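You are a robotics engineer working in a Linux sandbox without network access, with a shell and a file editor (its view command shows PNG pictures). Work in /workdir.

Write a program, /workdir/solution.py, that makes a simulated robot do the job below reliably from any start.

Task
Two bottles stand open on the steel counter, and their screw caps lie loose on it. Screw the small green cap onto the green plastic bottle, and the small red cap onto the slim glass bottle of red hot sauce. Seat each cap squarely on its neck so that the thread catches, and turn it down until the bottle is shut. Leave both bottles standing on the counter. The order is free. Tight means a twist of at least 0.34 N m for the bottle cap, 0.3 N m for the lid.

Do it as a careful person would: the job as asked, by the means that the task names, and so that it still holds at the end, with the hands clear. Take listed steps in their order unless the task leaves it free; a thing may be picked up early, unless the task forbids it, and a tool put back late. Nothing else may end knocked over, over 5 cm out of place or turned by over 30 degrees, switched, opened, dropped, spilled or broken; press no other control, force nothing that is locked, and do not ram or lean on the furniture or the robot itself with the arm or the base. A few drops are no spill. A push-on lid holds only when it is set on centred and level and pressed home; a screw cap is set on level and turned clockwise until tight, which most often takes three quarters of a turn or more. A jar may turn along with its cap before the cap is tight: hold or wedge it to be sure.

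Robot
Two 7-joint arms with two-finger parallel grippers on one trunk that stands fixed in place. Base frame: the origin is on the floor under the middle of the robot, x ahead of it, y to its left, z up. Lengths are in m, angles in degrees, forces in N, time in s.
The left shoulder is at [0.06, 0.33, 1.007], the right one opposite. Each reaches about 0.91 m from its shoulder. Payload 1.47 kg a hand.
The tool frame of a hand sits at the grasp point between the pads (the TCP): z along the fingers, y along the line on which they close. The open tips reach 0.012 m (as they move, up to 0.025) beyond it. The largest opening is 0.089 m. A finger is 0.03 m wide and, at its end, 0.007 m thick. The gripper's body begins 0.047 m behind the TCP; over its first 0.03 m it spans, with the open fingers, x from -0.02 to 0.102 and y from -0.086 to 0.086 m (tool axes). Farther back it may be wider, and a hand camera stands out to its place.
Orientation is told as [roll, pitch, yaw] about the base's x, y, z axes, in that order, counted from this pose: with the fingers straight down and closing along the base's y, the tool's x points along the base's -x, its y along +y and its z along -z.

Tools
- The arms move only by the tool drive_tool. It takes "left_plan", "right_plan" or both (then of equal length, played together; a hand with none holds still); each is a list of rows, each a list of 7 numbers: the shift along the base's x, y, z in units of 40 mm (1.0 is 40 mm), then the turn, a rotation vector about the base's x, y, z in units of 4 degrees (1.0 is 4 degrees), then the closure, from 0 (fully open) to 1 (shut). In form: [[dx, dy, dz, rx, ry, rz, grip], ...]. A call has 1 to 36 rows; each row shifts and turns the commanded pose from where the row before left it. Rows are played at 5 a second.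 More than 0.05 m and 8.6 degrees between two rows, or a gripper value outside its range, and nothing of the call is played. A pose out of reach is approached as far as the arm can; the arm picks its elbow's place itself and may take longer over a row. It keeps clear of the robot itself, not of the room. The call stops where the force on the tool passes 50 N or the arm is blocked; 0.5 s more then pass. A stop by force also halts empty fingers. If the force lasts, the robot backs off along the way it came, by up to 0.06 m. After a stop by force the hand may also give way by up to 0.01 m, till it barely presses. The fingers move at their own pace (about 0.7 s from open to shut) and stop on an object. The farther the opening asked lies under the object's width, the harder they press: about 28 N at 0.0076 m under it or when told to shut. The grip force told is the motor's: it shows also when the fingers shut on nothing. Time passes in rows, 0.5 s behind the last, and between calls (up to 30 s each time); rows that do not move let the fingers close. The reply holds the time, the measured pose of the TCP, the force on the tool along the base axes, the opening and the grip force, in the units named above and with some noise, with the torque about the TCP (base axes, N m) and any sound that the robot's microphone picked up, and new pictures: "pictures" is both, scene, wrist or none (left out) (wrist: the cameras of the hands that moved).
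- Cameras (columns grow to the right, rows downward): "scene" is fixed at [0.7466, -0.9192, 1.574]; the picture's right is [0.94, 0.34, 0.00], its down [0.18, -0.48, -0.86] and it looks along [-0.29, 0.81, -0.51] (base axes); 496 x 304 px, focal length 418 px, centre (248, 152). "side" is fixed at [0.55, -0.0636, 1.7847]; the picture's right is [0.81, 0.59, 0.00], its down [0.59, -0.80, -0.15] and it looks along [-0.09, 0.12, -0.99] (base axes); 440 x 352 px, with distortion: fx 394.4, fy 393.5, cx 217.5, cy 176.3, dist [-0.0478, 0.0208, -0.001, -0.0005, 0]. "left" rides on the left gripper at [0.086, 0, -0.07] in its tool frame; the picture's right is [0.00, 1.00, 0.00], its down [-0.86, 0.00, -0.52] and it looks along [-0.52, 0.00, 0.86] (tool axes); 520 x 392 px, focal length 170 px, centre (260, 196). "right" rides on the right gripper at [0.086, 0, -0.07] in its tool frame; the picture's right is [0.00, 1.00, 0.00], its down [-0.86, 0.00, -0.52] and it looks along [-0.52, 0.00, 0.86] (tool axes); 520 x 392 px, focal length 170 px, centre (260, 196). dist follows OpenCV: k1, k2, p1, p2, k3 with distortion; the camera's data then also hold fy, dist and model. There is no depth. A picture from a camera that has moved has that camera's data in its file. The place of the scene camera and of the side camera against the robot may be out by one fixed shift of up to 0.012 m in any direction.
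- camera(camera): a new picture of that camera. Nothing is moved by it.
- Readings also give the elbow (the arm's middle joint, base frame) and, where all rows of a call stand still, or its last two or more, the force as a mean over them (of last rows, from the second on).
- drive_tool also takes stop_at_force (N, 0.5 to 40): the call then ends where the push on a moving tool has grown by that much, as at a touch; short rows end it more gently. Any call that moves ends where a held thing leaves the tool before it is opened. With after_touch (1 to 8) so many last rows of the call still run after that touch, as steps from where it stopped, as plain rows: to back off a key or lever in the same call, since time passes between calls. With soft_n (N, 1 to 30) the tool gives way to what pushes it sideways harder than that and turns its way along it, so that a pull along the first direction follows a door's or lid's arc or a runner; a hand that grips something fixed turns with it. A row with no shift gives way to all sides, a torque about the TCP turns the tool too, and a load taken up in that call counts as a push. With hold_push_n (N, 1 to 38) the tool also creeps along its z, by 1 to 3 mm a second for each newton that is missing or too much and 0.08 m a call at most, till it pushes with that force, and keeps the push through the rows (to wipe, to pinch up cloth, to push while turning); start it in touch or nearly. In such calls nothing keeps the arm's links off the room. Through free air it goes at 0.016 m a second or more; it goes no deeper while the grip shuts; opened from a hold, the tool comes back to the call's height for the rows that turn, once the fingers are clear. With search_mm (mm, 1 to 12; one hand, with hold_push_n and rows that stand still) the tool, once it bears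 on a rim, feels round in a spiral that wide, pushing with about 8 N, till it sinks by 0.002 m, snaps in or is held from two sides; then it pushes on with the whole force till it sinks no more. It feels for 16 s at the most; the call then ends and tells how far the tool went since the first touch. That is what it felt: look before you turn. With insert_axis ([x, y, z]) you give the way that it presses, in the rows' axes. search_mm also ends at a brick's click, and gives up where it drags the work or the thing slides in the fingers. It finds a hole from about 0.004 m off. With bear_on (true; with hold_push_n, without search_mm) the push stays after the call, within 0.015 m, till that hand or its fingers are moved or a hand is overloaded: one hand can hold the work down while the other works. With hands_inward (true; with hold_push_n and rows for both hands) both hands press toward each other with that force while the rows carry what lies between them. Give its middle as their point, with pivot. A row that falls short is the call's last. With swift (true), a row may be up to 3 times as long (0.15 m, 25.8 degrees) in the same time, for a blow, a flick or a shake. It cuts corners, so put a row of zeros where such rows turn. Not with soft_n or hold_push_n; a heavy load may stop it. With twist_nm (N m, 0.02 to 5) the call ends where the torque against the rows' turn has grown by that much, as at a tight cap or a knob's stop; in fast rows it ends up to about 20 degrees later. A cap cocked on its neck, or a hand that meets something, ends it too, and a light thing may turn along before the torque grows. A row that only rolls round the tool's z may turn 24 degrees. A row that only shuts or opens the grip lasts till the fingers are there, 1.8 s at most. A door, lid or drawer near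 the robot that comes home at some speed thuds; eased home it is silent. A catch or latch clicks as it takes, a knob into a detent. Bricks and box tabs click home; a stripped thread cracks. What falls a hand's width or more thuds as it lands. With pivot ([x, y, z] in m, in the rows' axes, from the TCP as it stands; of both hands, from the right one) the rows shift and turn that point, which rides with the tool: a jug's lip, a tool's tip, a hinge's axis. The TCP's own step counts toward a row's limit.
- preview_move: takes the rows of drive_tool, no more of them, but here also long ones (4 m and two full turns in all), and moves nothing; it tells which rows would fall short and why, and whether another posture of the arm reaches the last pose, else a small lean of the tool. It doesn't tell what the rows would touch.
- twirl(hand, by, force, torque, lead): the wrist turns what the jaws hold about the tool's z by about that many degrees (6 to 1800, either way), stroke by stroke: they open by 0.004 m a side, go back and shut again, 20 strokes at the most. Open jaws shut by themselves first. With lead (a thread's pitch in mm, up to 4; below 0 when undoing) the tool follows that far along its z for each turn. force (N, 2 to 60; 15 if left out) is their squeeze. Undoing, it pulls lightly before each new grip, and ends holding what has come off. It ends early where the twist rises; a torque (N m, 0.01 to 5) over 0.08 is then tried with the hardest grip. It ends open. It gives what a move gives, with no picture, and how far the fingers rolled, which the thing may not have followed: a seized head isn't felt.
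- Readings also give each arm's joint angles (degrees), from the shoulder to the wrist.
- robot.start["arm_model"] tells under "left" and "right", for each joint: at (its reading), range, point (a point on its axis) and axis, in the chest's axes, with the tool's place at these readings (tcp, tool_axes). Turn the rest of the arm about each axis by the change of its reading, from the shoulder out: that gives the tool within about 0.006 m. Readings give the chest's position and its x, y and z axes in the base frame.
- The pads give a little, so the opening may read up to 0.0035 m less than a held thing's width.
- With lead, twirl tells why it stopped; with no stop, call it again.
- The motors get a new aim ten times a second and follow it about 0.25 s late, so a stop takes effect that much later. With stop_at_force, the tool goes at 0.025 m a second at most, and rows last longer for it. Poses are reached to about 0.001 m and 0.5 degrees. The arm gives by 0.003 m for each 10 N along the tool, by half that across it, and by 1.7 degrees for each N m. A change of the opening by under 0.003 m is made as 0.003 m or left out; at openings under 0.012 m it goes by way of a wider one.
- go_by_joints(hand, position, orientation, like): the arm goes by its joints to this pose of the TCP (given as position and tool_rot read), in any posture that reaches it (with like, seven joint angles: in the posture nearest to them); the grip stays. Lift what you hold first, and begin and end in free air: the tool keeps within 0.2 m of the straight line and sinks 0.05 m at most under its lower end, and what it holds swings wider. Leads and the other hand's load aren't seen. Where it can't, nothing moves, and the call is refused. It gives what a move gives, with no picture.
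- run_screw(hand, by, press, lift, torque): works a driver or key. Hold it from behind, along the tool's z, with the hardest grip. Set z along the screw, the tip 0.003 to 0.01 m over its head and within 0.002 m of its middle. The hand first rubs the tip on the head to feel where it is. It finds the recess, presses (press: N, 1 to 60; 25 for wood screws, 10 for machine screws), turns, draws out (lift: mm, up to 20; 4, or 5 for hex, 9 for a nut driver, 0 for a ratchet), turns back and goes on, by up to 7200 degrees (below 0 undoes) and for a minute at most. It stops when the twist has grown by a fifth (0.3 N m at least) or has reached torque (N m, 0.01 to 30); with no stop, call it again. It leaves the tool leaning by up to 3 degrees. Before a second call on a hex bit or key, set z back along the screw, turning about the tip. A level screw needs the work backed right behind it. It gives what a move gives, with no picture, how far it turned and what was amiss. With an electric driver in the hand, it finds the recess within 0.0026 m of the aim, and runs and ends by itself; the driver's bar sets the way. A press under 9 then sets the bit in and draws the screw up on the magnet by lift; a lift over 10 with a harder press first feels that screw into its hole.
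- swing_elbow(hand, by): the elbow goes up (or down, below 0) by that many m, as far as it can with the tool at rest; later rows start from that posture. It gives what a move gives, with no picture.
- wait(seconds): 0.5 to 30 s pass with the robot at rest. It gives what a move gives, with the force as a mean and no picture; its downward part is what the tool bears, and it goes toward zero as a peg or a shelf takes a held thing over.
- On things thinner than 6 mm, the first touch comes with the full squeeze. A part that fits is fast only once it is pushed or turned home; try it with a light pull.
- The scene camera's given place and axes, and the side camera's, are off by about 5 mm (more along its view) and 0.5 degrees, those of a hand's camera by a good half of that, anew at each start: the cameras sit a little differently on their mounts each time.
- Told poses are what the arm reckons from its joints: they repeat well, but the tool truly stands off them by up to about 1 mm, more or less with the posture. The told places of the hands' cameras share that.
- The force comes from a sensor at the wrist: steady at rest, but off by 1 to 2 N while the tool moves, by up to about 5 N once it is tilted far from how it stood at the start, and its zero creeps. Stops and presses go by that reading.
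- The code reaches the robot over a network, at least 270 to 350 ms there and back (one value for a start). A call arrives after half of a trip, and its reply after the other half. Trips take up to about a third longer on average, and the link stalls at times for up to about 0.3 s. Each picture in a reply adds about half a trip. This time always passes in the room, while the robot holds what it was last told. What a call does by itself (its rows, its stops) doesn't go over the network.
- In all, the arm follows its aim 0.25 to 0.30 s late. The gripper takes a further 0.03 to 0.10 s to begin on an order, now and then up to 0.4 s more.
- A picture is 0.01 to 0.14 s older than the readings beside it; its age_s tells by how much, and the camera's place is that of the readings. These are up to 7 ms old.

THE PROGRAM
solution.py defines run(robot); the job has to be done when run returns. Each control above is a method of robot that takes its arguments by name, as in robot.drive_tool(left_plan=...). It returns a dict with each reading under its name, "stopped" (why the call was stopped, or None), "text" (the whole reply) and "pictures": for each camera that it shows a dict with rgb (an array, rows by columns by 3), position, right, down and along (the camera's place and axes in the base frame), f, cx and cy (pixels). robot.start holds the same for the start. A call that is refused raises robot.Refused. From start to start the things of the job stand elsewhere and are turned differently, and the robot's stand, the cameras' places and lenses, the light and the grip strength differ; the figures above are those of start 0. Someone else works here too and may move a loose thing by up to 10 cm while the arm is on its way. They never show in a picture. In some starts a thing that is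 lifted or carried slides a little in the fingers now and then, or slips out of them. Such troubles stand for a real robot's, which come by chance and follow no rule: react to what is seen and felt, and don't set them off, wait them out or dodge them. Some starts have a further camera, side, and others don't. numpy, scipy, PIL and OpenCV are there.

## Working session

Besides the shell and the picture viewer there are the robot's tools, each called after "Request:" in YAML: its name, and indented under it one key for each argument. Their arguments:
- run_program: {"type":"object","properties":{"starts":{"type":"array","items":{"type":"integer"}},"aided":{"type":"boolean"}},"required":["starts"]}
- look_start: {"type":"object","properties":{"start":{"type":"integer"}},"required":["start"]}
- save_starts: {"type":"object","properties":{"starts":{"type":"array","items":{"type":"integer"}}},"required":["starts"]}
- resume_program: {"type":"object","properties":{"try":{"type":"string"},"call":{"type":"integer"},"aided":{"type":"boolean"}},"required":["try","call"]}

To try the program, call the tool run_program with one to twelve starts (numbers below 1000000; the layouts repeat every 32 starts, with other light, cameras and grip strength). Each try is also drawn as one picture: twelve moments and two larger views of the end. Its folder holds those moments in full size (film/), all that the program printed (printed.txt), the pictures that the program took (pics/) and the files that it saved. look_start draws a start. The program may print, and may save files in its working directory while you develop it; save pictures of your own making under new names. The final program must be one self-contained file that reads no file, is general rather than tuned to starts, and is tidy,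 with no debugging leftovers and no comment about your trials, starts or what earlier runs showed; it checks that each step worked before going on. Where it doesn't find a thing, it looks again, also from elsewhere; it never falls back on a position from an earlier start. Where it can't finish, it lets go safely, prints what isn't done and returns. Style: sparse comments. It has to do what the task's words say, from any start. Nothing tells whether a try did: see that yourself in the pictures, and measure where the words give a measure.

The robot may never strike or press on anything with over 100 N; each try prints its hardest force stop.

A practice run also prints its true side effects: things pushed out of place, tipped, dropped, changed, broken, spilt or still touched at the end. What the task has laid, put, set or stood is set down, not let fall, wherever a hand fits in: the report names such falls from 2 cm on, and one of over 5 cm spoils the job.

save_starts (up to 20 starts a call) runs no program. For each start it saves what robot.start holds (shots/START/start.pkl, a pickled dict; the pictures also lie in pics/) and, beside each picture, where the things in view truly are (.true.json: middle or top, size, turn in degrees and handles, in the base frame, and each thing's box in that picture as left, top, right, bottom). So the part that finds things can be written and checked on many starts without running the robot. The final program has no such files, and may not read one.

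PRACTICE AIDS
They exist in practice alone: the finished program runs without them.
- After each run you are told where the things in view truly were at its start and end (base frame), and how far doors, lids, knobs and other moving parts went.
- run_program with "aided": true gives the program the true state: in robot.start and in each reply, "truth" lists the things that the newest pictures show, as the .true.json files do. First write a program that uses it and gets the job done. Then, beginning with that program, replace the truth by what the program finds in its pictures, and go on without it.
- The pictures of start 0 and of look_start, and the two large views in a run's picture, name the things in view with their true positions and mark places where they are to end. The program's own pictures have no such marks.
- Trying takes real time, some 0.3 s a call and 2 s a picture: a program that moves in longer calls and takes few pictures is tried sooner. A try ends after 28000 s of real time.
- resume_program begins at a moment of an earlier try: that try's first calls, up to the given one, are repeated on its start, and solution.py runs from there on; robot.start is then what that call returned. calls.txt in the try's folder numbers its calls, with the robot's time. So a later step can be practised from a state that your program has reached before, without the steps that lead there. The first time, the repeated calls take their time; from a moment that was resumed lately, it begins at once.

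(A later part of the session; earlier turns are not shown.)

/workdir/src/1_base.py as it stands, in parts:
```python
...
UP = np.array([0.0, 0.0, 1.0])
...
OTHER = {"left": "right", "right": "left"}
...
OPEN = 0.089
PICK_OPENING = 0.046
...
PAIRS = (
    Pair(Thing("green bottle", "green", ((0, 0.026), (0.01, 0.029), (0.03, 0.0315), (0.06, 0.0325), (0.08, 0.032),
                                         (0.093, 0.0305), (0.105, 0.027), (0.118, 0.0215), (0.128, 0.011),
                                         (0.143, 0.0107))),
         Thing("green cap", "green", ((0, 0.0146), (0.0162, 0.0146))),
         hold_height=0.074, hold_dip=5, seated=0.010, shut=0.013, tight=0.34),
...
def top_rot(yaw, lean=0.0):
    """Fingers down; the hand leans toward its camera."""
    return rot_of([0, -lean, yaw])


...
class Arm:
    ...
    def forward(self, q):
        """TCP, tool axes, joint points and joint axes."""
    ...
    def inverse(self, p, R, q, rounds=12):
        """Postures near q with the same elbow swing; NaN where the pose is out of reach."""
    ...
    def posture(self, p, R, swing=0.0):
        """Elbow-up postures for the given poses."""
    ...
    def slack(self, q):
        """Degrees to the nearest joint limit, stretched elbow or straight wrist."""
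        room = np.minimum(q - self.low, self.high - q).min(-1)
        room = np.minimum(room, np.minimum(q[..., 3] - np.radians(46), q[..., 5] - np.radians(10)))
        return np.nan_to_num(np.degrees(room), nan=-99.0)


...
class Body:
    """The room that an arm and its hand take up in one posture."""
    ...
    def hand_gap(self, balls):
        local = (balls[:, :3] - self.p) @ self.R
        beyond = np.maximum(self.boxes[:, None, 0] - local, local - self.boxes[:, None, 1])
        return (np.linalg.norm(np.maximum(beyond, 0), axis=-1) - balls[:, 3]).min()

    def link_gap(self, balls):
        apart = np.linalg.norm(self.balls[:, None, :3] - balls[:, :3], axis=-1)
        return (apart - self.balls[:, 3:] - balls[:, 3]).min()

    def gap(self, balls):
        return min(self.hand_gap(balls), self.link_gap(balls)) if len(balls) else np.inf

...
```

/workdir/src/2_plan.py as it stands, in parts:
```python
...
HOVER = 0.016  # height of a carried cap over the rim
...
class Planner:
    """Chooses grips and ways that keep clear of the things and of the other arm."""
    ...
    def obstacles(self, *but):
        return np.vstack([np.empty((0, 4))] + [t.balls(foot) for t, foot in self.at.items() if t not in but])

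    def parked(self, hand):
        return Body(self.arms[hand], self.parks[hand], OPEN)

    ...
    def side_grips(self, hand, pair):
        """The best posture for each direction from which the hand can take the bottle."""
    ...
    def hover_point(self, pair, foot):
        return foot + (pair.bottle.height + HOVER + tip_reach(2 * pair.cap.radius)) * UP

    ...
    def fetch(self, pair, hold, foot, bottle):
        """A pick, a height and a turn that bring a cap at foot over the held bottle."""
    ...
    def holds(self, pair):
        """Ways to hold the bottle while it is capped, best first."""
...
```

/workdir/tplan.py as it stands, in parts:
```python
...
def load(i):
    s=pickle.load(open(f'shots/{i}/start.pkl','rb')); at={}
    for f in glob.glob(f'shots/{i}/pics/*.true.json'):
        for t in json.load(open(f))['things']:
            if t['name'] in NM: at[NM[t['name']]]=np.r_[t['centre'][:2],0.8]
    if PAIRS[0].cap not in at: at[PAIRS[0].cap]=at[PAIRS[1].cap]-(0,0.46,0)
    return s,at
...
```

```bash
cd /workdir && cat src/2_plan.py && cat tplan.py
```

```text
BACK = 0.09  # a side grip begins this far behind the bottle
DEEP = 0.003  # the bottle's axis lies this far beyond the TCP
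HOVER = 0.016  # height of a carried cap over the rim
CLEAR = 0.008


@dataclass
class Hold:
    """How a bottle is held, and how the other hand comes over its neck."""
    hand: str
    yaw: float
    R: np.ndarray
    cost: float
    path: list  # postures from above the bottle down to the grip
    shift: np.ndarray = None
    body: Body = None
    seat: np.ndarray = None  # posture of the other hand over the neck
    seat_yaw: float = 0.0
    cap_ready: bool = False


@dataclass
class Pick:
    hand: str
    yaw: float
    lean: float
    cost: float
    above: np.ndarray  # postures high above the cap and round it
    down: np.ndarray


class Planner:
    """Chooses grips and ways that keep clear of the things and of the other arm."""

    def __init__(self, start):
        self.arms = {hand: Arm(start, hand) for hand in OTHER}
        self.parks = {hand: arm.posture(np.array([0.30, 0.60 * arm.side, 1.15]), top_rot(-60 * arm.side))
                      for hand, arm in self.arms.items()}
        self.at = {}
        self.counter = None
        self.free = None

    def obstacles(self, *but):
        return np.vstack([np.empty((0, 4))] + [t.balls(foot) for t, foot in self.at.items() if t not in but])

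    def parked(self, hand):
        return Body(self.arms[hand], self.parks[hand], OPEN)

    def clearance(self, hand, postures, width, balls, other):
        bodies = [Body(self.arms[hand], q, width) for q in postures]
        return min(min(b.gap(balls), b.gap_to(other)) for b in bodies)

    def swing_is_clear(self, hand, a, b, width, other):
        way = np.linspace(a, b, int(np.abs(b - a).max() / 0.2) + 5)
        lowest = min(Body(self.arms[hand], q, width).lowest() for q in way)
        return lowest > self.counter + 0.1 and self.clearance(hand, way, width, self.obstacles(), other) > 0.02

    def spots(self, origin, reach):
        """Places in the stretch of counter that the things span, nearest first."""
        steps = np.arange(-reach, reach + 0.01, 0.02)
        spots = origin + np.array([(x, y, 0) for x in steps for y in steps])
        inside = ((spots[:, :2] > self.free[0]) & (spots[:, :2] < self.free[1])).all(1)
        far = np.linalg.norm(spots - origin, axis=1)
        return [spots[i] for i in np.argsort(far) if inside[i] and 0.01 < far[i] <= reach]

    @staticmethod
    def grip_point(pair, foot, R):
        ahead = R[:, 2] * (1, 1, 0)
        return foot + pair.hold_height * UP - DEEP * ahead

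    def side_grips(self, hand, pair):
        """The best posture for each direction from which the hand can take the bottle."""
        arm, foot = self.arms[hand], self.at[pair.bottle]
        yaws, swings = np.array(list(product(range(-75, 76, 5), range(-45, 46, 15))), float).T
        R = np.array([side_rot(yaw, pair.hold_dip) for yaw in yaws])
        grip = np.array([self.grip_point(pair, foot, r) for r in R])
        path = [arm.posture(grip, R, swings)]
        for back, up in ((BACK / 2, 0), (BACK, 0), (BACK, 0.06), (BACK, 0.12), (BACK, 0.27 - pair.hold_height)):
            path.append(arm.inverse(grip - back * R[:, :, 2] + up * UP, R, path[-1]))
        path = np.array(path[::-1])
        slack = arm.slack(path).min(0)
        costs = 0.04 * np.maximum(0, 22 - slack) + 0.003 * np.abs(swings) + 0.003 * np.abs(yaws)
        costs[slack < 6] = np.inf
        balls, other, holds = self.obstacles(pair.bottle, pair.cap), self.parked(OTHER[hand]), []
        for yaw in np.unique(yaws):
            i = np.argmin(np.where(yaws == yaw, costs, np.inf))
            if yaws[i] != yaw or np.isinf(costs[i]):
                continue
            gap = self.clearance(hand, path[:, i], OPEN, balls, other)
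            if gap > CLEAR and Body(arm, path[-1, i], OPEN).lowest() > self.counter + CLEAR:
                holds.append(Hold(hand, yaw, R[i], costs[i] + 40 * max(0, 0.035 - gap), list(path[:, i])))
        return holds

    def hover_point(self, pair, foot):
        return foot + (pair.bottle.height + HOVER + tip_reach(2 * pair.cap.radius)) * UP

    def complete(self, pair, hold, shift):
        """The hold with the bottle moved by shift, if the other hand can then work on the neck."""
        arm, hand = self.arms[hold.hand], OTHER[hold.hand]
        foot, width = self.at[pair.bottle], 2 * pair.bottle.radius
        balls = self.obstacles(pair.bottle, pair.cap)
        way = [hold.path[-1]]
        for part in (0.33, 0.67, 1) if shift.any() else ():
            way.append(arm.inverse(self.grip_point(pair, foot + part * shift, hold.R), hold.R, way[-1]))
            load = pair.bottle.balls(foot + part * shift)
            apart = np.linalg.norm(load[:, None, :3] - balls[:, :3], axis=-1) - load[:, 3:] - balls[:, 3]
            if arm.slack(way[-1]) < 6 or apart.min(initial=1) < 0.015:
                return None
        if self.clearance(hold.hand, way, width, balls, self.parked(hand)) < CLEAR:
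            return None
        body, top = Body(arm, way[-1], width), self.arms[hand]
        for yaw in (hold.yaw + 180, hold.yaw):
            seat = top.posture(self.hover_point(pair, foot + shift), top_rot(yaw))
            if top.slack(seat) < 6 or abs(seat[6]) > np.radians(130):
                continue
            low = top.inverse(self.hover_point(pair, foot + shift) - (HOVER + pair.shut) * UP, top_rot(yaw), seat)
            sweep = [np.r_[low[:6], roll] for roll in np.radians(range(0, 360, 30))]
            if self.clearance(hand, sweep, PICK_OPENING, balls, body) > 0.004:
                cost = hold.cost + shift.any() * (0.5 + 8 * np.linalg.norm(shift))
                return Hold(hold.hand, hold.yaw, hold.R, cost, hold.path[:-1] + way, shift, body, seat, yaw)
        return None

    def picks(self, hand, foot, balls, other, leans=(0,)):
        """Ways to stand round a cap from above, best first."""
        arm = self.arms[hand]
        yaws, leans = np.array(list(product(range(-180, 180, 15), leans)), float).T
        R = np.array([top_rot(yaw, lean) for yaw, lean in zip(yaws, leans)])
        point = np.array([pick_point(foot, r) for r in R])
        path = [arm.posture(point, R)]
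        for up in (0.05, 0.11, 0.17, 0.23):
            path.append(arm.inverse(point + up * UP, R, path[-1]))
        path = np.array(path)
        found = []
        for i in np.flatnonzero((arm.slack(path).min(0) > 3) & (np.abs(path[0, :, 6]) < np.radians(155))):
            gap = self.clearance(hand, path[:1, i], PICK_OPENING, balls, other)
            if gap > CLEAR:
                gap = min(gap, self.clearance(hand, path[1:, i], PICK_OPENING, balls, other))
            if gap > CLEAR:
                cost = 40 * max(0, 0.03 - gap) + 0.02 * leans[i]
                found.append(Pick(hand, yaws[i], leans[i], cost, path[-1, i], path[0, i]))
        return sorted(found, key=lambda pick: pick.cost)

    def carry_height(self, pick, goal, heights, balls, other):
        """The lowest rise from which the cap can be carried straight to the posture goal."""
        arm = self.arms[pick.hand]
        start, R = arm.forward(pick.down)[:2]
        end = arm.forward(goal)[0]
        spin = arm.side * (goal[6] - goal[0] - pick.down[6] + pick.down[0]) if not pick.lean else 0.0
        parts = np.linspace(0, 1, int(np.linalg.norm(end - start) / 0.03 + abs(spin) / 0.4) + 3)[:, None]
        turned = Rotation.from_rotvec(parts * spin * UP).as_matrix() @ R
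        for height in heights:
            line = (start + parts * (end - start)) * (1, 1, 0) + height * UP
            way = arm.inverse(line, turned, pick.down + parts * (goal - pick.down))
            if arm.slack(way).min() > 2 and self.clearance(pick.hand, way, 0.029, balls, other) > CLEAR:
                return height, np.degrees(spin)
        return None

    def fetch(self, pair, hold, foot, bottle):
        """A pick, a height and a turn that bring a cap at foot over the held bottle."""
        hand = OTHER[hold.hand]
        balls = np.vstack([self.obstacles(pair.bottle, pair.cap), pair.bottle.balls(bottle)])
        picks = self.picks(hand, foot, balls, hold.body)
        heights = self.hover_point(pair, bottle)[2] + np.array([0, 0.02, 0.045, 0.07])
        for pick in sorted(picks, key=lambda p: p.cost + 0.15 * abs(p.down[6] - hold.seat[6]))[:8]:
            carry = self.carry_height(pick, hold.seat, heights, balls, hold.body)
            if carry:
                return (pick, *carry)
        return None

    def cap_suits(self, pair, hold, foot):
        """Whether a cap at foot is out of the holder's way, and the other hand can take it."""
        ball, bottle = pair.cap.balls(foot), self.at[pair.bottle]
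        if min(Body(self.arms[hold.hand], q, OPEN).gap(ball) for q in hold.path[2:]) < CLEAR:
            return False
        if min(np.linalg.norm(bottle + part * hold.shift - foot) for part in (0.33, 0.67, 1)) < 0.065:
            return False
        return self.fetch(pair, hold, foot, bottle + hold.shift) is not None

    def holds(self, pair):
        """Ways to hold the bottle while it is capped, best first."""
        foot, options = self.at[pair.bottle], []
        for hand in OTHER:
            top = self.arms[OTHER[hand]]
            places = np.array([foot] + self.spots(foot, 0.18))
            upright = np.broadcast_to(top_rot(180), (len(places), 3, 3))
            elbows = top.posture(self.hover_point(pair, places), upright)[:, 3]
            shifts = (places - foot)[np.nan_to_num(elbows) > np.radians(54)]
            far = np.linalg.norm(self.at[pair.cap] - top.points[0]) > 0.68
            for hold, shift in product(self.side_grips(hand, pair), shifts[:4].tolist() + shifts[4::5].tolist()):
                shift = np.array(shift)
                options.append((hold.cost + shift.any() * (0.5 + 8 * np.linalg.norm(shift)) + 1.5 * far, hold, shift))
        found, tried = [], {}
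        for bound, hold, shift in sorted(options, key=lambda option: option[0]):
            if len(found) >= 24 or (found and bound >= min(h.cost for h in found)):
                break
            key = (hold.hand, hold.yaw)
            if key not in tried:
                tried[key] = self.swing_is_clear(hold.hand, self.parks[hold.hand], hold.path[0], OPEN,
                                                 self.parked(OTHER[hold.hand]))
            hold = self.complete(pair, hold, shift) if tried[key] else None
            if hold:
                hold.cap_ready = self.cap_suits(pair, hold, self.at[pair.cap])
                hold.cost += 1.5 * (not hold.cap_ready)
                found.append(hold)
        return sorted(found, key=lambda h: h.cost)

    def relocation(self, pair, hold):
        """A pick, a height and a place that put the cap where the hold needs it."""
        foot, balls = self.at[pair.cap], self.obstacles(pair.cap)
        picks = [pick for hand in OTHER
                 for pick in self.picks(hand, foot, balls, self.parked(OTHER[hand]), (0, 14, 24))[:4]]
        keep_off = [p for t, p in self.at.items() if t != pair.cap] + [self.at[pair.bottle] + hold.shift]
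        spots = [s for s in self.spots(foot, 0.4) if min(np.linalg.norm(s - p) for p in keep_off) > 0.12]
        reach = self.arms[OTHER[hold.hand]].points[0]
        for spot in [s for s in spots if np.linalg.norm(s - reach) < 0.66][:90:3]:
            if not picks or not self.cap_suits(pair, hold, spot):
                continue
            for rises in ((0.006,), (0.17, 0.21)):
                for pick in sorted(picks, key=lambda p: p.cost):
                    arm, R, other = self.arms[pick.hand], top_rot(pick.yaw, pick.lean), self.parked(OTHER[pick.hand])
                    point = pick_point(spot, R)
                    way = np.array([arm.inverse(point + up * UP, R, pick.down) for up in (0, 0.07, 0.15, 0.23)])
                    if arm.slack(way).min() < 3 or self.clearance(pick.hand, way, PICK_OPENING, balls, other) < CLEAR:
                        continue
                    carry = self.carry_height(pick, way[0], point[2] + np.array(rises), balls, other)
                    if carry:
                        return pick, carry[0], spot
        return None
import pickle, json, glob, time, sys
exec(open('src/1_base.py').read()+open('src/2_plan.py').read())
np.set_printoptions(precision=3,suppress=True,linewidth=200)
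NM={'lime juice bottle':PAIRS[0].bottle,'bottle cap':PAIRS[0].cap,'hot sauce bottle':PAIRS[1].bottle,'lid':PAIRS[1].cap}
def load(i):
    s=pickle.load(open(f'shots/{i}/start.pkl','rb')); at={}
    for f in glob.glob(f'shots/{i}/pics/*.true.json'):
        for t in json.load(open(f))['things']:
            if t['name'] in NM: at[NM[t['name']]]=np.r_[t['centre'][:2],0.8]
    if PAIRS[0].cap not in at: at[PAIRS[0].cap]=at[PAIRS[1].cap]-(0,0.46,0)
    return s,at
if __name__=='__main__':
  rng=np.random.default_rng(int(sys.argv[3]) if len(sys.argv)>3 else 0)
  for i in range(int(sys.argv[1]),int(sys.argv[2])):
    s,at=load(i)
    if len(sys.argv)>3:
        while True:
            t=list(at)[rng.integers(4)]; a=rng.uniform(0,6.28); p=at[t]+rng.uniform(0.04,0.1)*np.array([np.cos(a),np.sin(a),0])
            x0=at[PAIRS[1].cap][0]
            if x0-0.08<p[0]<x0+0.13 and all(np.linalg.norm(p-v)>t.radius+k.radius+0.015 for k,v in at.items() if k!=t): at[t]=p; break
    P=Planner(s); P.at=at; P.counter=0.8; xy=np.array(list(at.values()))[:,:2]; P.free=(xy.min(0)-(0.005,0.05),xy.max(0)+(0.005,0.05))
    for pair in PAIRS:
        t=time.time(); H=P.holds(pair); msg=''
        if H:
            h=H[0]; msg=f'{h.hand} yaw {h.yaw} shift {h.shift[:2]} cost {h.cost:.2f} q {np.degrees(h.path[5]).round().astype(int)} seat {h.seat_yaw-h.yaw}'
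            if not h.cap_ready:
                r=P.relocation(pair,h); msg+=' RELOC '+(f'{r[0].hand} lean {r[0].lean} h {r[1]:.2f} by {(r[2]-at[pair.cap])[:2]}' if r else 'NONE!!!')
            else:
                f=P.fetch(pair,h,at[pair.cap],at[pair.bottle]+h.shift); msg+=f' pick c{f[0].cost:.1f} h {f[1]:.3f} spin {f[2]:.0f}'
        print(i,pair.cap.colour[0],len(H),msg or 'NO PLAN!!! '+str({k.name:v[:2] for k,v in at.items()}),f'{time.time()-t:.1f}s',flush=True)
```

```bash
cd /workdir && cat exp_lib.py && cat e2.py && cat crop.py && cat summ.py
```

```text
import pickle
np.set_printoptions(precision=4,suppress=True,linewidth=200)
OTHER={'left':'right','right':'left'}
class Bot:
    def __init__(self, robot):
        self.r=robot; self.s=dict(robot.start); self.grip={'left':0.0,'right':0.0}; self.n=0
        if 'arm_model' in robot.start: self.arm={h:Arm(robot.start,h) for h in OTHER}
    def call(self,name,show=False,**kw):
        o=getattr(self.r,name)(**kw)
        self.s.update(o)
        if show: print(name,{k:v for k,v in kw.items() if 'plan' not in k},'->',o['text'],[k for k in o if not k.startswith(('left_','right_'))])
        elif o['stopped'] and 'as much as was asked;' not in o['stopped']: print(name,'STOPPED',o['stopped'])
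        return o
    def pose(self,h): return np.array(self.s[h+'_position']), rot_of(self.s[h+'_tool_rot'])
    def q(self,h): return np.radians(self.s[h+'_joint angles'])
    def brief(self,h,tag=''):
        s=self.s; print(tag,h,'t',s['time_s'],s[h+'_position'],s[h+'_tool_rot'],'F',s[h+'_wrist_force'],'T',s[h+'_torque'],'w',s[h+'_grip_width'],s[h+'_grip_force'],'q',s[h+'_joint angles'])
    def move(self,h,p=None,R=None,grip=None,step=0.03,show=False,**kw):
        p0,R0=self.pose(h)
        if grip is not None: self.grip[h]=grip
        d=np.zeros(3) if p is None else np.array(p)-p0
        w=np.zeros(3) if R is None else Rot.from_matrix(R@R0.T).as_rotvec(degrees=True)
        n=int(max(1,np.ceil(np.linalg.norm(d)/step),np.ceil(np.linalg.norm(w)/7)))
        rows=[list(np.r_[d/n/0.04,w/n/4,self.grip[h]])]*n
        for k in range(0,n,36):
            o=self.call('drive_tool',show=show,pictures='none',**{h+'_plan':rows[k:k+36]},**kw)
            if o['stopped']: break
        return o
    def shot(self,cam,tag=''):
        o=self.call('camera',camera=cam)
        pic=o['pictures'][cam]
        pickle.dump(dict(pic=pic,s={k:v for k,v in self.s.items() if k not in('pictures','arm_model')}),open(f'shot_{self.n:02d}_{cam}_{tag}.pkl','wb')); self.n+=1
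        return pic
    def truth(self):
        self.T=getattr(self,'T',{})
        for t in self.s.get('truth',[]): self.T[t['name']]=t
        return self.T
    def best_ik(self,h,p,R):
        A=self.arm[h]; rng=np.random.default_rng(0); best=None
        for k in range(30):
            q0=rng.uniform(A.lo,A.hi); q0[0]=rng.uniform(-0.5,1.5); q0[1]=rng.uniform(-0.5,1); q0[2]=rng.uniform(-.3,.3); q0[3]=rng.uniform(0.5,2)
            q=A.ik(p,R,q0)
            if q is None: continue
            pts=A.fk(q)[2]; sc=pts[5][2]+0.2*pts[3][2]
            if best is None or sc>best[0]: best=(sc,q)
        return best[1]
    def tr(self,*names):
        T=self.truth()
        for n in names:
            t=T.get(n,{}); print('    ',n,t.get('centre'),t.get('yaw'),t.get('tilt'),{k:v for k,v in t.items() if k not in('name','centre','yaw','tilt','size','box')})
def short(o):
    print('   ',{k:v for k,v in o.items() if k not in('text','truth','pictures') and not k.startswith(('left_','right_','chest'))})
def turn(b,h,deg,grip=1,n=1,**kw):
    rows=[[0,0,0,0,0,-deg/4/n,grip]]*n+[[0,0,0,0,0,0,grip]]*2
    return b.call('drive_tool',pictures='none',**{h+'_plan':rows},**kw)

def run(robot):
    b=Bot(robot); b.grip={'left':1,'right':1}
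    h,N,top='left',('lid','hot sauce bottle'),np.array([0.5985,0.1545,1.0225])
    if b.s['left_grip_width']>0.05: h,N,top='right',('bottle cap','lime juice bottle'),np.array([0.560,-0.0747,0.9726]); b.move('left',grip=1)
    R=b.pose(h)[1]; R=top_rot(b.s[h+'_tool_rot'][2])
    for d in ([2,0,0],[0,2,0],[-2,0,0],[0,-2,0],[2.5,2.5,0],[-2.5,2.5,0],[-2.5,-2.5,0],[2.5,-2.5,0]):
            p=top+np.array(d)*1e-3
            b.move(h,p,R)
            p0=b.pose(h)[0]
            o=b.move(h,p-0.02*Z,R,step=0.001,stop_at_force=2.5)
            T=b.truth(); s=b.s
            print(d,(b.pose(h)[0]-top)*1e3,s[h+'_wrist_force'],s[h+'_torque'],T[N[0]]['centre'],T[N[0]]['tilt'],T[N[1]]['centre'],T[N[1]]['tilt'],s['time_s'])
            o=b.call('drive_tool',pictures='none',hold_push_n=6,search_mm=5,**{h+'_plan':[[0,0,0,0,0,0,1]]*3})
            T=b.truth(); s=b.s
            print('   ->',(b.pose(h)[0]-top)*1e3,s[h+'_wrist_force'],s[h+'_torque'],T[N[0]]['centre'],T[N[0]]['tilt'],T[N[1]]['centre'],T[N[1]]['tilt'],s['time_s'],o['text'].split('\n')[-1][:200])
            b.move(h,b.pose(h)[0]*[1,1,0]+top*[0,0,1],R)
    print('.'*1500)
import sys, cv2, numpy as np
# usage: crop.py out scale file[:x0,y0,x1,y1] ...
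out=sys.argv[1]; sc=float(sys.argv[2]); ims=[]
for a in sys.argv[3:]:
    f,_,b=a.partition(':'); im=cv2.imread(f)
    if b:
        x0,y0,x1,y1=map(int,b.split(',')); im=im[y0:y1,x0:x1]
    ims.append(cv2.resize(im,None,fx=sc,fy=sc,interpolation=cv2.INTER_CUBIC))
rows=[];cur=[];w=0
for im in ims:
    if cur and w+im.shape[1]>1600: rows.append(cur);cur=[];w=0
    cur.append(im);w+=im.shape[1]
rows.append(cur)
W=max(sum(i.shape[1] for i in r) for r in rows)
R=[]
for r in rows:
    h=max(i.shape[0] for i in r)
    x=np.hstack([cv2.copyMakeBorder(i,0,h-i.shape[0],0,0,0) for i in r])
    R.append(cv2.copyMakeBorder(x,0,0,0,W-x.shape[1],0))
cv2.imwrite(out,np.vstack(R))
import pickle, json, glob, numpy as np
for i in range(32):
    s=pickle.load(open(f'shots/{i}/start.pkl','rb'))
    th={}
    for f in glob.glob(f'shots/{i}/pics/*.true.json'):
        for t in json.load(open(f))['things']: th[t['name']]=t
    print(i, len(s['pictures']), s['left_position'], s['right_position'],  np.round(s['pictures']['scene']['position'],2), s['left_tool_rot'], s['right_tool_rot'])
    print('    ', ' | '.join(f"{n[:8]} {t['centre']} {t.get('yaw')}" for n,t in sorted(th.items())))
    sz={n:(t.get('size'),t.get('foot_top_z')) for n,t in th.items()}
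    if i==0: s0=sz
    for n in s0:
        if sz.get(n)!=s0[n]: print('   DIFF',n,sz.get(n))
```

View /workdir/start0/pics/000_scene.png

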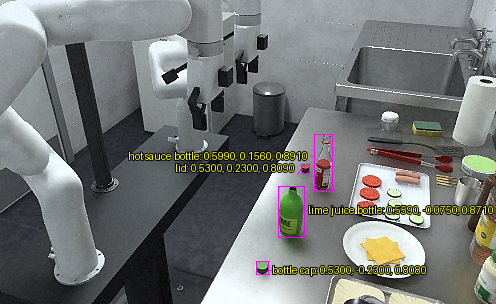

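```bash
cd /workdir && export OMP_NUM_THREADS=1 && python summ.py | cut -c1-260 && cat > /tmp/d1.py <<'E'
import sys; sys.argv=['x']
exec(open('tplan.py').read().split("if __name__")[0])
s,at=load(0)
P=Planner(s); P.at=at; P.counter=0.8; xy=np.array(list(at.values()))[:,:2]; P.free=(xy.min(0)-(0.005,0.05),xy.max(0)+(0.005,0.05))
pair=PAIRS[0]
for hand in OTHER:
    H=P.side_grips(hand,pair)
    print(hand,[(h.yaw,round(h.cost,2)) for h in H])
    for hold in H[::3]:
        arm=P.arms[hand]; top=P.arms[OTHER[hand]]; foot=at[pair.bottle]
        body=Body(arm,hold.path[-1],2*pair.bottle.radius)
        for yaw in (hold.yaw+180,hold.yaw):
            seat=top.posture(P.hover_point(pair,foot),top_rot(yaw))
            if np.isnan(seat).any(): print('nan'); continue
            low=top.inverse(P.hover_point(pair,foot)-(HOVER+pair.shut)*UP,top_rot(yaw),seat)
            B=[Body(top,np.r_[low[:6],r],PICK_OPENING) for r in np.radians(range(0,360,30))]
            print(hold.yaw,yaw,np.degrees(seat).round(),top.slack(seat).round(),'links',round(min(b.link_gap(body.balls) for b in B),3),'hand-vs-balls',round(min(b.hand_gap(body.balls) for b in B),3),round(min(body.hand_gap(b.balls) for b in B),3),'hh',round(min(b.hand_gap(np.c_[body.points,0*body.points[:,0]]) for b in B),3), 'obst', round(min(b.gap(P.obstacles(pair.bottle,pair.cap)) for b in B),3))
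E
python /tmp/d1.py
```

```text
0 4 [0.3422, 0.1904, 1.1271] [0.3659, -0.1393, 1.1464] [ 0.75 -0.92  1.57] [0.1, -0.1, -0.1] [0.0, 0.0, -0.1]
     bottle c [0.53, -0.23, 0.808] 180.0 | hot sauc [0.599, 0.156, 0.891] -52.0 | lid [0.53, 0.23, 0.809] 180.0 | lime jui [0.559, -0.075, 0.871] -28.0
1 4 [0.3557, 0.1621, 1.2059] [0.3793, -0.0977, 1.21] [ 0.74 -0.58  1.44] [0.1, 0.0, -0.2] [0.0, 0.0, -0.1]
     bottle c [0.53, -0.23, 0.808] 180.0 | hot sauc [0.477, 0.135, 0.891] -16.0 | lid [0.53, 0.23, 0.809] 180.0 | lime jui [0.559, 0.019, 0.871] -168.0
2 4 [0.3611, 0.1515, 1.1543] [0.3611, -0.1512, 1.2164] [0.23 0.89 1.71] [0.0, 0.0, 0.0] [0.0, 0.0, -0.1]
     bottle c [0.53, -0.23, 0.808] 180.0 | hot sauc [0.472, 0.166, 0.891] -151.0 | lid [0.53, 0.23, 0.809] 180.0 | lime jui [0.5, -0.106, 0.871] -91.0
3 4 [0.3587, 0.1583, 1.1946] [0.3545, -0.167, 1.2015] [0.78 0.44 1.52] [0.1, 0.0, 0.0] [0.1, -0.1, 0.0]
     bottle c [0.48, -0.23, 0.808] 180.0 | hot sauc [0.401, -0.089, 0.891] 86.0 | lid [0.48, 0.23, 0.809] 180.0 | lime jui [0.561, -0.007, 0.871] 9.0
4 4 [0.3693, 0.279, 1.2177] [0.4927, -0.079, 1.1215] [0.86 0.43 1.54] [0.0, 0.0, 0.0] [0.0, 0.0, 0.0]
     bottle c [0.53, -0.18, 0.808] 180.0 | hot sauc [0.481, 0.035, 0.891] 34.0 | lid [0.53, 0.28, 0.809] 180.0 | lime jui [0.589, 0.179, 0.871] -142.0 | side pla [0.8, -0.025, 0.81] 180.0 | slice of [0.761, -0.213, 0.81] None | slice of [0.8, -0.025, 0.808] No
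5 4 [0.3594, 0.1563, 1.1313] [0.3581, -0.1589, 1.1765] [ 0.91 -0.37  1.53] [0.0, -0.2, -0.1] [0.0, 0.0, -0.1]
     bottle c [0.53, -0.23, 0.808] 180.0 | hot sauc [0.631, 0.152, 0.891] 164.0 | lid [0.53, 0.23, 0.809] 180.0 | lime jui [0.533, -0.08, 0.871] -39.0
6 4 [0.3741, 0.1155, 1.1491] [0.3383, -0.1979, 1.1549] [ 0.35 -0.92  1.63] [0.1, 0.0, -0.1] [0.1, 0.0, -0.2]
     bottle c [0.48, -0.23, 0.808] 180.0 | hot sauc [0.421, -0.066, 0.891] 88.0 | lid [0.48, 0.23, 0.809] 180.0 | lime jui [0.567, -0.004, 0.871] -144.0
7 4 [0.386, 0.0679, 1.1291] [0.3434, -0.1892, 1.1955] [ 1.05 -0.69  1.67] [0.0, -0.1, 0.0] [-0.1, 0.0, -0.1]
     bottle c [0.58, -0.18, 0.808] 180.0 | hot sauc [0.564, -0.078, 0.891] -11.0 | lid [0.58, 0.28, 0.809] 180.0 | lime jui [0.512, -0.242, 0.871] 76.0
8 4 [0.3445, 0.1865, 1.2042] [0.3811, -0.0888, 1.2006] [ 0.32 -0.65  1.44] [-0.1, 0.0, -0.1] [0.0, 0.0, 0.0]
     bottle c [0.53, -0.23, 0.808] 180.0 | hot sauc [0.54, 0.117, 0.891] 15.0 | lid [0.53, 0.23, 0.809] 180.0 | lime jui [0.549, 0.029, 0.871] 174.0
9 4 [0.3453, 0.1847, 1.1355] [0.3802, -0.0943, 1.1865] [ 0.79 -0.4   1.54] [0.0, 0.0, 0.0] [-0.1, 0.0, 0.0]
     bottle c [0.53, -0.18, 0.808] 180.0 | hot sauc [0.472, 0.116, 0.891] 150.0 | lid [0.53, 0.28, 0.809] 180.0 | lime jui [0.574, -0.016, 0.871] 29.0
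10 4 [0.4573, 0.0701, 1.1629] [0.3477, -0.1795, 1.2053] [0.55 0.02 1.8 ] [0.0, -0.1, -0.1] [0.1, 0.0, 0.0]
     bottle c [0.53, -0.28, 0.808] 180.0 | hot sauc [0.603, -0.028, 0.891] 134.0 | lid [0.53, 0.18, 0.809] 180.0 | lime jui [0.484, -0.21, 0.871] -78.0
11 4 [0.3777, 0.1023, 1.1287] [0.3071, -0.2432, 1.1994] [ 0.69 -0.66  1.46] [0.0, 0.1, 0.1] [0.0, 0.0, 0.0]
     hot sauc [0.587, -0.016, 0.891] 45.0 | lid [0.58, 0.18, 0.809] -180.0 | lime jui [0.678, -0.255, 0.871] -159.0
   DIFF bottle cap None
12 4 [0.346, 0.3071, 1.1632] [0.3864, -0.0648, 1.1976] [ 0.43 -0.55  1.56] [0.0, 0.0, -0.1] [0.0, 0.0, -0.1]
     bottle c [0.53, -0.18, 0.808] 180.0 | hot sauc [0.465, 0.357, 0.891] -37.0 | lid [0.53, 0.28, 0.809] 180.0 | lime jui [0.474, 0.09, 0.871] -137.0
13 4 [0.3705, 0.129, 1.1849] [0.3707, -0.1276, 1.2231] [0.16 0.54 1.55] [0.0, 0.0, 0.1] [0.0, 0.0, -0.1]
     bottle c [0.53, -0.18, 0.808] 180.0 | hot sauc [0.611, 0.235, 0.891] -145.0 | lid [0.53, 0.28, 0.809] 180.0 | lime jui [0.479, -0.261, 0.871] -36.0
14 4 [0.2995, 0.2523, 1.1798] [0.3906, -0.0176, 1.1868] [ 0.64 -0.53  1.52] [0.0, 0.0, 0.0] [0.0, 0.1, 0.0]
     bottle c [0.53, -0.18, 0.808] 180.0 | hot sauc [0.469, 0.343, 0.891] -33.0 | lid [0.53, 0.28, 0.809] 180.0 | lime jui [0.545, 0.148, 0.871] 80.0
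15 4 [0.3745, 0.1131, 1.1706] [0.331, -0.2084, 1.172] [ 0.33 -0.57  1.56] [0.1, 0.1, 0.0] [0.0, 0.0, 0.0]
     bottle c [0.48, -0.28, 0.808] 180.0 | hot sauc [0.594, -0.087, 0.891] -51.0 | lid [0.48, 0.18, 0.809] 180.0 | lime jui [0.474, -0.078, 0.871] -156.0
16 4 [0.3796, 0.0977, 1.1925] [0.2927, -0.656, 1.1511] [ 0.73 -0.73  1.77] [0.0, 0.1, 0.0] [0.0, 0.0, 0.0]
     hot sauc [0.624, 0.002, 0.891] -108.0 | lid [0.53, 0.18, 0.809] 180.0 | lime jui [0.609, -0.309, 0.871] 72.0
   DIFF bottle cap None
17 4 [0.346, 0.1827, 1.1828] [0.3858, -0.0684, 1.1384] [ 0.55 -0.42  1.67] [-0.1, 0.1, -0.1] [0.0, 0.0, -0.2]
     bottle c [0.53, -0.18, 0.808] 180.0 | hot sauc [0.462, 0.246, 0.891] -150.0 | lid [0.53, 0.28, 0.809] 180.0 | lime jui [0.493, -0.029, 0.871] 11.0
18 4 [0.366, 0.1387, 1.151] [0.3783, -0.102, 1.2227] [ 0.38 -0.63  1.51] [0.0, 0.0, -0.1] [0.0, 0.0, -0.1]
     hot sauc [0.551, 0.244, 0.891] 120.0 | lid [0.53, 0.18, 0.809] 180.0 | lime jui [0.561, -0.123, 0.871] 169.0
   DIFF bottle cap None
19 4 [0.3047, 0.2464, 1.2084] [0.3199, -0.0235, 1.1477] [0.74 0.57 1.45] [0.0, 0.0, 0.0] [0.0, 0.0, -0.1]
     bottle c [0.48, -0.18, 0.808] 180.0 | hot sauc [0.449, 0.192, 0.891] 61.0 | lid [0.48, 0.28, 0.809] 180.0 | lime jui [0.461, 0.09, 0.871] -164.0
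20 4 [0.3792, 0.0986, 1.1942] [0.3667, -0.1368, 1.1374] [ 0.14 -1.12  2.02] [0.0, 0.0, 0.0] [0.0, 0.0, -0.1]
     bottle c [0.53, -0.23, 0.808] 180.0 | hot sauc [0.556, -0.031, 0.891] -76.0 | lid [0.53, 0.23, 0.809] 180.0 | lime jui [0.462, -0.046, 0.871] 88.0
21 4 [0.3756, 0.1102, 1.1921] [0.354, -0.1679, 1.1957] [ 0.59 -0.23  1.77] [0.0, 0.0, 0.0] [0.0, 0.0, 0.0]
     bottle c [0.53, -0.28, 0.808] 180.0 | hot sauc [0.654, -0.017, 0.891] -72.0 | lid [0.53, 0.18, 0.809] 180.0 | lime jui [0.635, -0.165, 0.871] -8.0
22 4 [0.3305, 0.2103, 1.2165] [0.3803, -0.0924, 1.1999] [ 0.73 -0.5   1.48] [0.2, 0.1, 0.0] [0.0, 0.0, 0.0]
     bottle c [0.48, -0.18, 0.808] -180.0 | hot sauc [0.431, 0.179, 0.891] -91.0 | lid [0.48, 0.28, 0.809] -180.0 | lime jui [0.589, 0.031, 0.871] -64.0
23 4 [0.3102, 0.24, 1.1882] [0.3807, -0.0916, 1.2232] [ 0.84 -0.35  1.6 ] [0.1, -0.1, 0.2] [0.0, 0.0, -0.1]
     bottle c [0.48, -0.23, 0.808] 180.0 | hot sauc [0.556, 0.252, 0.891] -141.0 | lid [0.48, 0.23, 0.809] 180.0 | lime jui [0.506, 0.009, 0.871] -85.0
24 4 [0.3073, 0.2425, 1.1895] [0.3858, -0.069, 1.1917] [0.75 0.99 1.59] [0.0, 0.0, 0.0] [0.1, -0.1, -0.2]
     bottle c [0.53, -0.18, 0.808] 180.0 | hot sauc [0.584, 0.307, 0.891] 74.0 | lid [0.53, 0.28, 0.809] 180.0 | lime jui [0.525, 0.093, 0.871] 0.0
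25 4 [0.3278, 0.2138, 1.1387] [0.3835, -0.0765, 1.1809] [0.79 0.85 1.65] [0.0, 0.2, 0.0] [0.0, 0.0, 0.1]
     bottle c [0.53, -0.23, 0.808] 180.0 | hot sauc [0.614, 0.181, 0.891] -158.0 | lid [0.53, 0.23, 0.809] 180.0 | lime jui [0.627, 0.026, 0.871] -32.0
26 4 [0.3634, 0.1454, 1.1195] [0.3423, -0.1914, 1.2076] [ 0.49 -0.12  1.78] [0.0, 0.0, -0.1] [0.0, 0.1, -0.2]
     bottle c [0.48, -0.23, 0.808] 180.0 | hot sauc [0.529, 0.035, 0.891] 16.0 | lid [0.48, 0.23, 0.809] 180.0 | lime jui [0.466, -0.111, 0.871] -155.0
27 4 [0.3781, 0.1038, 1.1541] [0.319, -0.2265, 1.1954] [ 0.74 -0.82  1.83] [-0.1, -0.1, 0.0] [0.0, 0.0, 0.0]
     bottle c [0.53, -0.23, 0.808] 180.0 | hot sauc [0.59, -0.029, 0.891] 157.0 | lid [0.53, 0.23, 0.809] 180.0 | lime jui [0.587, -0.303, 0.871] -128.0
28 4 [0.3392, 0.1956, 1.1895] [0.3714, -0.1249, 1.1977] [ 0.88 -0.76  1.71] [0.0, 0.0, 0.0] [0.1, 0.0, -0.1]
     bottle c [0.53, -0.23, 0.808] 180.0 | hot sauc [0.584, 0.148, 0.891] 32.0 | lid [0.53, 0.23, 0.809] 180.0 | lime jui [0.506, -0.092, 0.871] 132.0
29 4 [0.3363, 0.2012, 1.1201] [0.3659, -0.1399, 1.1935] [ 0.73 -0.48  1.58] [0.0, 0.0, 0.0] [0.0, 0.0, -0.1]
     bottle c [0.53, -0.28, 0.808] 180.0 | hot sauc [0.477, 0.09, 0.891] 175.0 | lid [0.53, 0.18, 0.809] 180.0 | lime jui [0.581, 0.046, 0.871] 171.0
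30 4 [0.3835, 0.0804, 1.1919] [0.3649, -0.2847, 1.1381] [0.88 0.67 1.83] [0.1, 0.0, 0.0] [0.0, 0.0, -0.1]
     bottle c [0.53, -0.23, 0.808] 180.0 | hot sauc [0.495, -0.064, 0.891] -12.0 | lid [0.53, 0.23, 0.809] 180.0 | lime jui [0.54, -0.307, 0.871] -3.0
31 4 [0.3713, 0.2769, 1.1413] [0.3845, -0.076, 1.2074] [ 0.9  -0.17  1.59] [-0.1, 0.0, 0.1] [0.0, 0.0, -0.1]
     bottle c [0.48, -0.18, 0.808] -180.0 | hot sauc [0.454, 0.165, 0.891] 131.0 | lid [0.48, 0.28, 0.809] -180.0 | lime jui [0.565, 0.077, 0.871] -108.0
left [(np.float64(-70.0), np.float64(1.41)), (np.float64(-65.0), np.float64(0.78)), (np.float64(-60.0), np.float64(0.4)), (np.float64(-55.0), np.float64(0.62)), (np.float64(-50.0), np.float64(0.76)), (np.float64(-30.0), np.float64(0.8)), (np.float64(-25.0), np.float64(0.57)), (np.float64(-20.0), np.float64(0.38)), (np.float64(-15.0), np.float64(0.18)), (np.float64(-10.0), np.float64(0.16)), (np.float64(-5.0), np.float64(0.1)), (np.float64(0.0), np.float64(0.04)), (np.float64(5.0), np.float64(0.02)), (np.float64(10.0), np.float64(0.03)), (np.float64(15.0), np.float64(0.04)), (np.float64(20.0), np.float64(0.06)), (np.float64(25.0), np.float64(0.08)), (np.float64(30.0), np.float64(0.09)), (np.float64(35.0), np.float64(0.1)), (np.float64(40.0), np.float64(0.37))]
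-70.0 110.0 [27. 17.  0. 93. -0. 70. 97.] 47.0 links 0.173 hand-vs-balls 0.077 0.082 hh 0.0 obst 0.114
-70.0 -70.0 [ 27.  17.   0.  93.  -0.  70. -83.] 47.0 links 0.173 hand-vs-balls 0.077 0.082 hh 0.0 obst 0.114
-55.0 125.0 [27. 17.  0. 93. -0. 70. 82.] 47.0 links 0.173 hand-vs-balls 0.077 0.082 hh 0.0 obst 0.114
-55.0 -55.0 [ 27.  17.   0.  93.  -0.  70. -98.] 47.0 links 0.173 hand-vs-balls 0.077 0.082 hh 0.0 obst 0.114
-25.0 155.0 [27. 17.  0. 93. -0. 70. 52.] 47.0 links 0.167 hand-vs-balls 0.077 0.082 hh 0.0 obst 0.114
-25.0 -25.0 [  27.   17.    0.   93.   -0.   70. -128.] 47.0 links 0.167 hand-vs-balls 0.077 0.082 hh 0.0 obst 0.114
-10.0 170.0 [27. 17.  0. 93. -0. 70. 37.] 47.0 links 0.157 hand-vs-balls 0.077 0.082 hh 0.0 obst 0.114
-10.0 -10.0 [  27.   17.    0.   93.   -0.   70. -143.] 32.0 links 0.157 hand-vs-balls 0.076 0.082 hh 0.0 obst 0.114
5.0 185.0 [27. 17.  0. 93. -0. 70. 22.] 47.0 links 0.133 hand-vs-balls 0.077 0.082 hh 0.0 obst 0.114
5.0 5.0 [  27.   17.    0.   93.   -0.   70. -158.] 17.0 links 0.133 hand-vs-balls 0.077 0.082 hh 0.0 obst 0.114
20.0 200.0 [27. 17.  0. 93. -0. 70.  7.] 47.0 links 0.121 hand-vs-balls 0.076 0.082 hh 0.0 obst 0.114
20.0 20.0 [  27.   17.    0.   93.   -0.   70. -173.] 2.0 links 0.121 hand-vs-balls 0.076 0.082 hh 0.0 obst 0.114
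35.0 215.0 [27. 17.  0. 93. -0. 70. -8.] 47.0 links 0.117 hand-vs-balls 0.077 0.082 hh 0.0 obst 0.114
35.0 35.0 [ 27.  17.   0.  93.  -0.  70. 172.] 3.0 links 0.117 hand-vs-balls 0.077 0.082 hh 0.0 obst 0.114
right [(np.float64(-65.0), np.float64(1.04)), (np.float64(-60.0), np.float64(0.18)), (np.float64(-55.0), np.float64(0.16)), (np.float64(-50.0), np.float64(0.15)), (np.float64(-45.0), np.float64(0.14)), (np.float64(-40.0), np.float64(0.12)), (np.float64(-35.0), np.float64(0.1)), (np.float64(-30.0), np.float64(0.09)), (np.float64(-25.0), np.float64(0.08)), (np.float64(-20.0), np.float64(0.16)), (np.float64(-15.0), np.float64(0.22)), (np.float64(-10.0), np.float64(0.27)), (np.float64(-5.0), np.float64(0.34)), (np.float64(0.0), np.float64(0.41)), (np.float64(5.0), np.float64(0.53)), (np.float64(10.0), np.float64(0.71)), (np.float64(45.0), np.float64(0.8)), (np.float64(50.0), np.float64(0.65)), (np.float64(55.0), np.float64(0.56)), (np.float64(60.0), np.float64(0.49)), (np.float64(65.0), np.float64(0.43)), (np.float64(70.0), np.float64(0.37)), (np.float64(75.0), np.float64(0.31))]
-65.0 115.0 [ 39.  36.   0.  63.  -0.  80. -26.] 17.0 links 0.049 hand-vs-balls 0.063 0.082 hh 0.0 obst 0.115
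-65.0 -65.0 [ 39.  36.   0.  63.  -0.  80. 154.] 17.0 links 0.049 hand-vs-balls 0.063 0.082 hh 0.0 obst 0.115
-50.0 130.0 [ 39.  36.   0.  63.  -0.  80. -11.] 17.0 links 0.054 hand-vs-balls 0.072 0.082 hh 0.0 obst 0.115
-50.0 -50.0 [ 39.  36.   0.  64.  -0.  80. 169.] 6.0 links 0.054 hand-vs-balls 0.072 0.082 hh 0.0 obst 0.115
-35.0 145.0 [39. 36.  0. 63. -0. 80.  4.] 17.0 links 0.073 hand-vs-balls 0.076 0.082 hh 0.0 obst 0.115
-35.0 -35.0 [  39.   36.    0.   64.   -0.   80. -176.] -1.0 links 0.073 hand-vs-balls 0.076 0.082 hh 0.0 obst 0.115
-20.0 160.0 [39. 36.  0. 63. -0. 80. 19.] 17.0 links 0.096 hand-vs-balls 0.077 0.082 hh 0.0 obst 0.115
-20.0 -20.0 [  39.   36.    0.   63.   -0.   80. -161.] 14.0 links 0.096 hand-vs-balls 0.077 0.082 hh 0.0 obst 0.115
-5.0 175.0 [39. 36.  0. 63. -0. 80. 34.] 17.0 links 0.129 hand-vs-balls 0.075 0.082 hh 0.0 obst 0.115
-5.0 -5.0 [  39.   36.    0.   64.   -0.   80. -146.] 18.0 links 0.129 hand-vs-balls 0.075 0.082 hh 0.0 obst 0.115
10.0 190.0 [39. 36.  0. 64. -0. 80. 49.] 18.0 links 0.148 hand-vs-balls 0.077 0.082 hh 0.0 obst 0.115
10.0 10.0 [  39.   36.    0.   63.   -0.   80. -131.] 17.0 links 0.148 hand-vs-balls 0.077 0.082 hh 0.0 obst 0.115
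55.0 235.0 [39. 36.  0. 63. -0. 80. 94.] 17.0 links 0.132 hand-vs-balls 0.077 0.082 hh 0.0 obst 0.115
55.0 55.0 [ 39.  36.   0.  63.  -0.  80. -86.] 17.0 links 0.132 hand-vs-balls 0.077 0.082 hh 0.0 obst 0.115
70.0 250.0 [ 39.  36.   0.  63.  -0.  80. 109.] 17.0 links 0.113 hand-vs-balls 0.075 0.082 hh 0.0 obst 0.115
70.0 70.0 [ 39.  36.   0.  63.  -0.  80. -71.] 17.0 links 0.113 hand-vs-balls 0.075 0.082 hh 0.0 obst 0.115
```

```bash
cd /workdir && export OMP_NUM_THREADS=1 && ls runs/004_start0 runs/004_start0/film | head -60 && cat > /tmp/d2.py <<'E'
import sys; sys.argv=['x']
exec(open('tplan.py').read().split("if __name__")[0])
s,at=load(0)
P=Planner(s); P.at=at; P.counter=0.8; xy=np.array(list(at.values()))[:,:2]; P.free=(xy.min(0)-(0.005,0.05),xy.max(0)+(0.005,0.05))
pair=PAIRS[1]
H=P.holds(pair)
for hold in H[:24:3]:
    foot=at[pair.cap]; ball=pair.cap.balls(foot)
    g=min(Body(P.arms[hold.hand], q, OPEN).gap(ball) for q in hold.path[2:])
    balls = np.vstack([P.obstacles(pair.bottle, pair.cap), pair.bottle.balls(at[pair.bottle]+hold.shift)])
    picks=P.picks(OTHER[hold.hand],foot,balls,hold.body)
    print(hold.hand,hold.yaw,hold.shift,round(hold.cost,2),round(g,3),len(picks),P.fetch(pair,hold,foot,at[pair.bottle]+hold.shift) is not None)
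hold=H[0]
pick=P.picks(OTHER[hold.hand],foot,balls,P.parked(hold.hand))[0]
print(pick)
arm=P.arms[pick.hand]; goal=hold.seat
start, R = arm.forward(pick.down)[:2]; end = arm.forward(goal)[0]
spin = arm.side * (goal[6] - goal[0] - pick.down[6] + pick.down[0])
print(np.degrees(spin), pick.yaw, hold.seat_yaw, np.degrees(goal), np.degrees(pick.down))
E
python /tmp/d2.py
```

```text
runs/004_start0:
calls.txt
film
film.png
pics
printed.txt
shot_00_left_.pkl
shot_01_right_.pkl
shot_02_left_.pkl
shot_03_right_.pkl
solution.py

runs/004_start0/film:
00_0s.png
01_7s.png
02_16s.png
03_21s.png
04_27s.png
05_33s.png
06_44s.png
07_49s.png
08_58s.png
09_66s.png
10_78s.png
11_79s.png
right 0.0 [0. 0. 0.] 1.5 0.038 0 False
right -10.0 [0. 0. 0.] 1.53 0.03 0 False
right -20.0 [0. 0. 0.] 1.56 0.02 0 False
right -25.0 [0. 0. 0.] 1.82 0.016 0 False
right 0.0 [-0.    0.02  0.  ] 2.16 0.028 0 False
right -5.0 [-0.    0.02  0.  ] 2.17 0.022 0 False
right 5.0 [-0.02 -0.    0.  ] 2.18 0.042 0 False
right -10.0 [-0.    0.02  0.  ] 2.19 0.017 0 False
Pick(hand='left', yaw=np.float64(-75.0), lean=np.float64(0.0), cost=np.float64(0.7867726133685262), above=array([ 0.209,  0.001,  0.   ,  1.792, -0.   ,  1.348,  2.042]), down=array([ 0.209,  0.244,  0.   ,  2.186, -0.   ,  0.712,  2.042]))
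-104.99763478472153 -75.0 180.0 [17.864 17.654  0.    85.041 -0.004 77.3   17.886] [ 11.984  13.958   0.    125.241  -0.003  40.802 117.003]
```

```bash
cd /workdir && export OMP_NUM_THREADS=1 && python crop.py v/a.png 1.2 shots/12/pics/000_side.png shots/16/pics/000_side.png shots/3/pics/000_side.png shots/12/pics/000_left.png shots/16/pics/000_right.png && ls shots/12/pics
```

```text
000_left.json
000_left.png
000_left.true.json
000_right.json
000_right.png
000_right.true.json
000_scene.json
000_scene.png
000_scene.true.json
000_side.json
000_side.png
000_side.true.json
```

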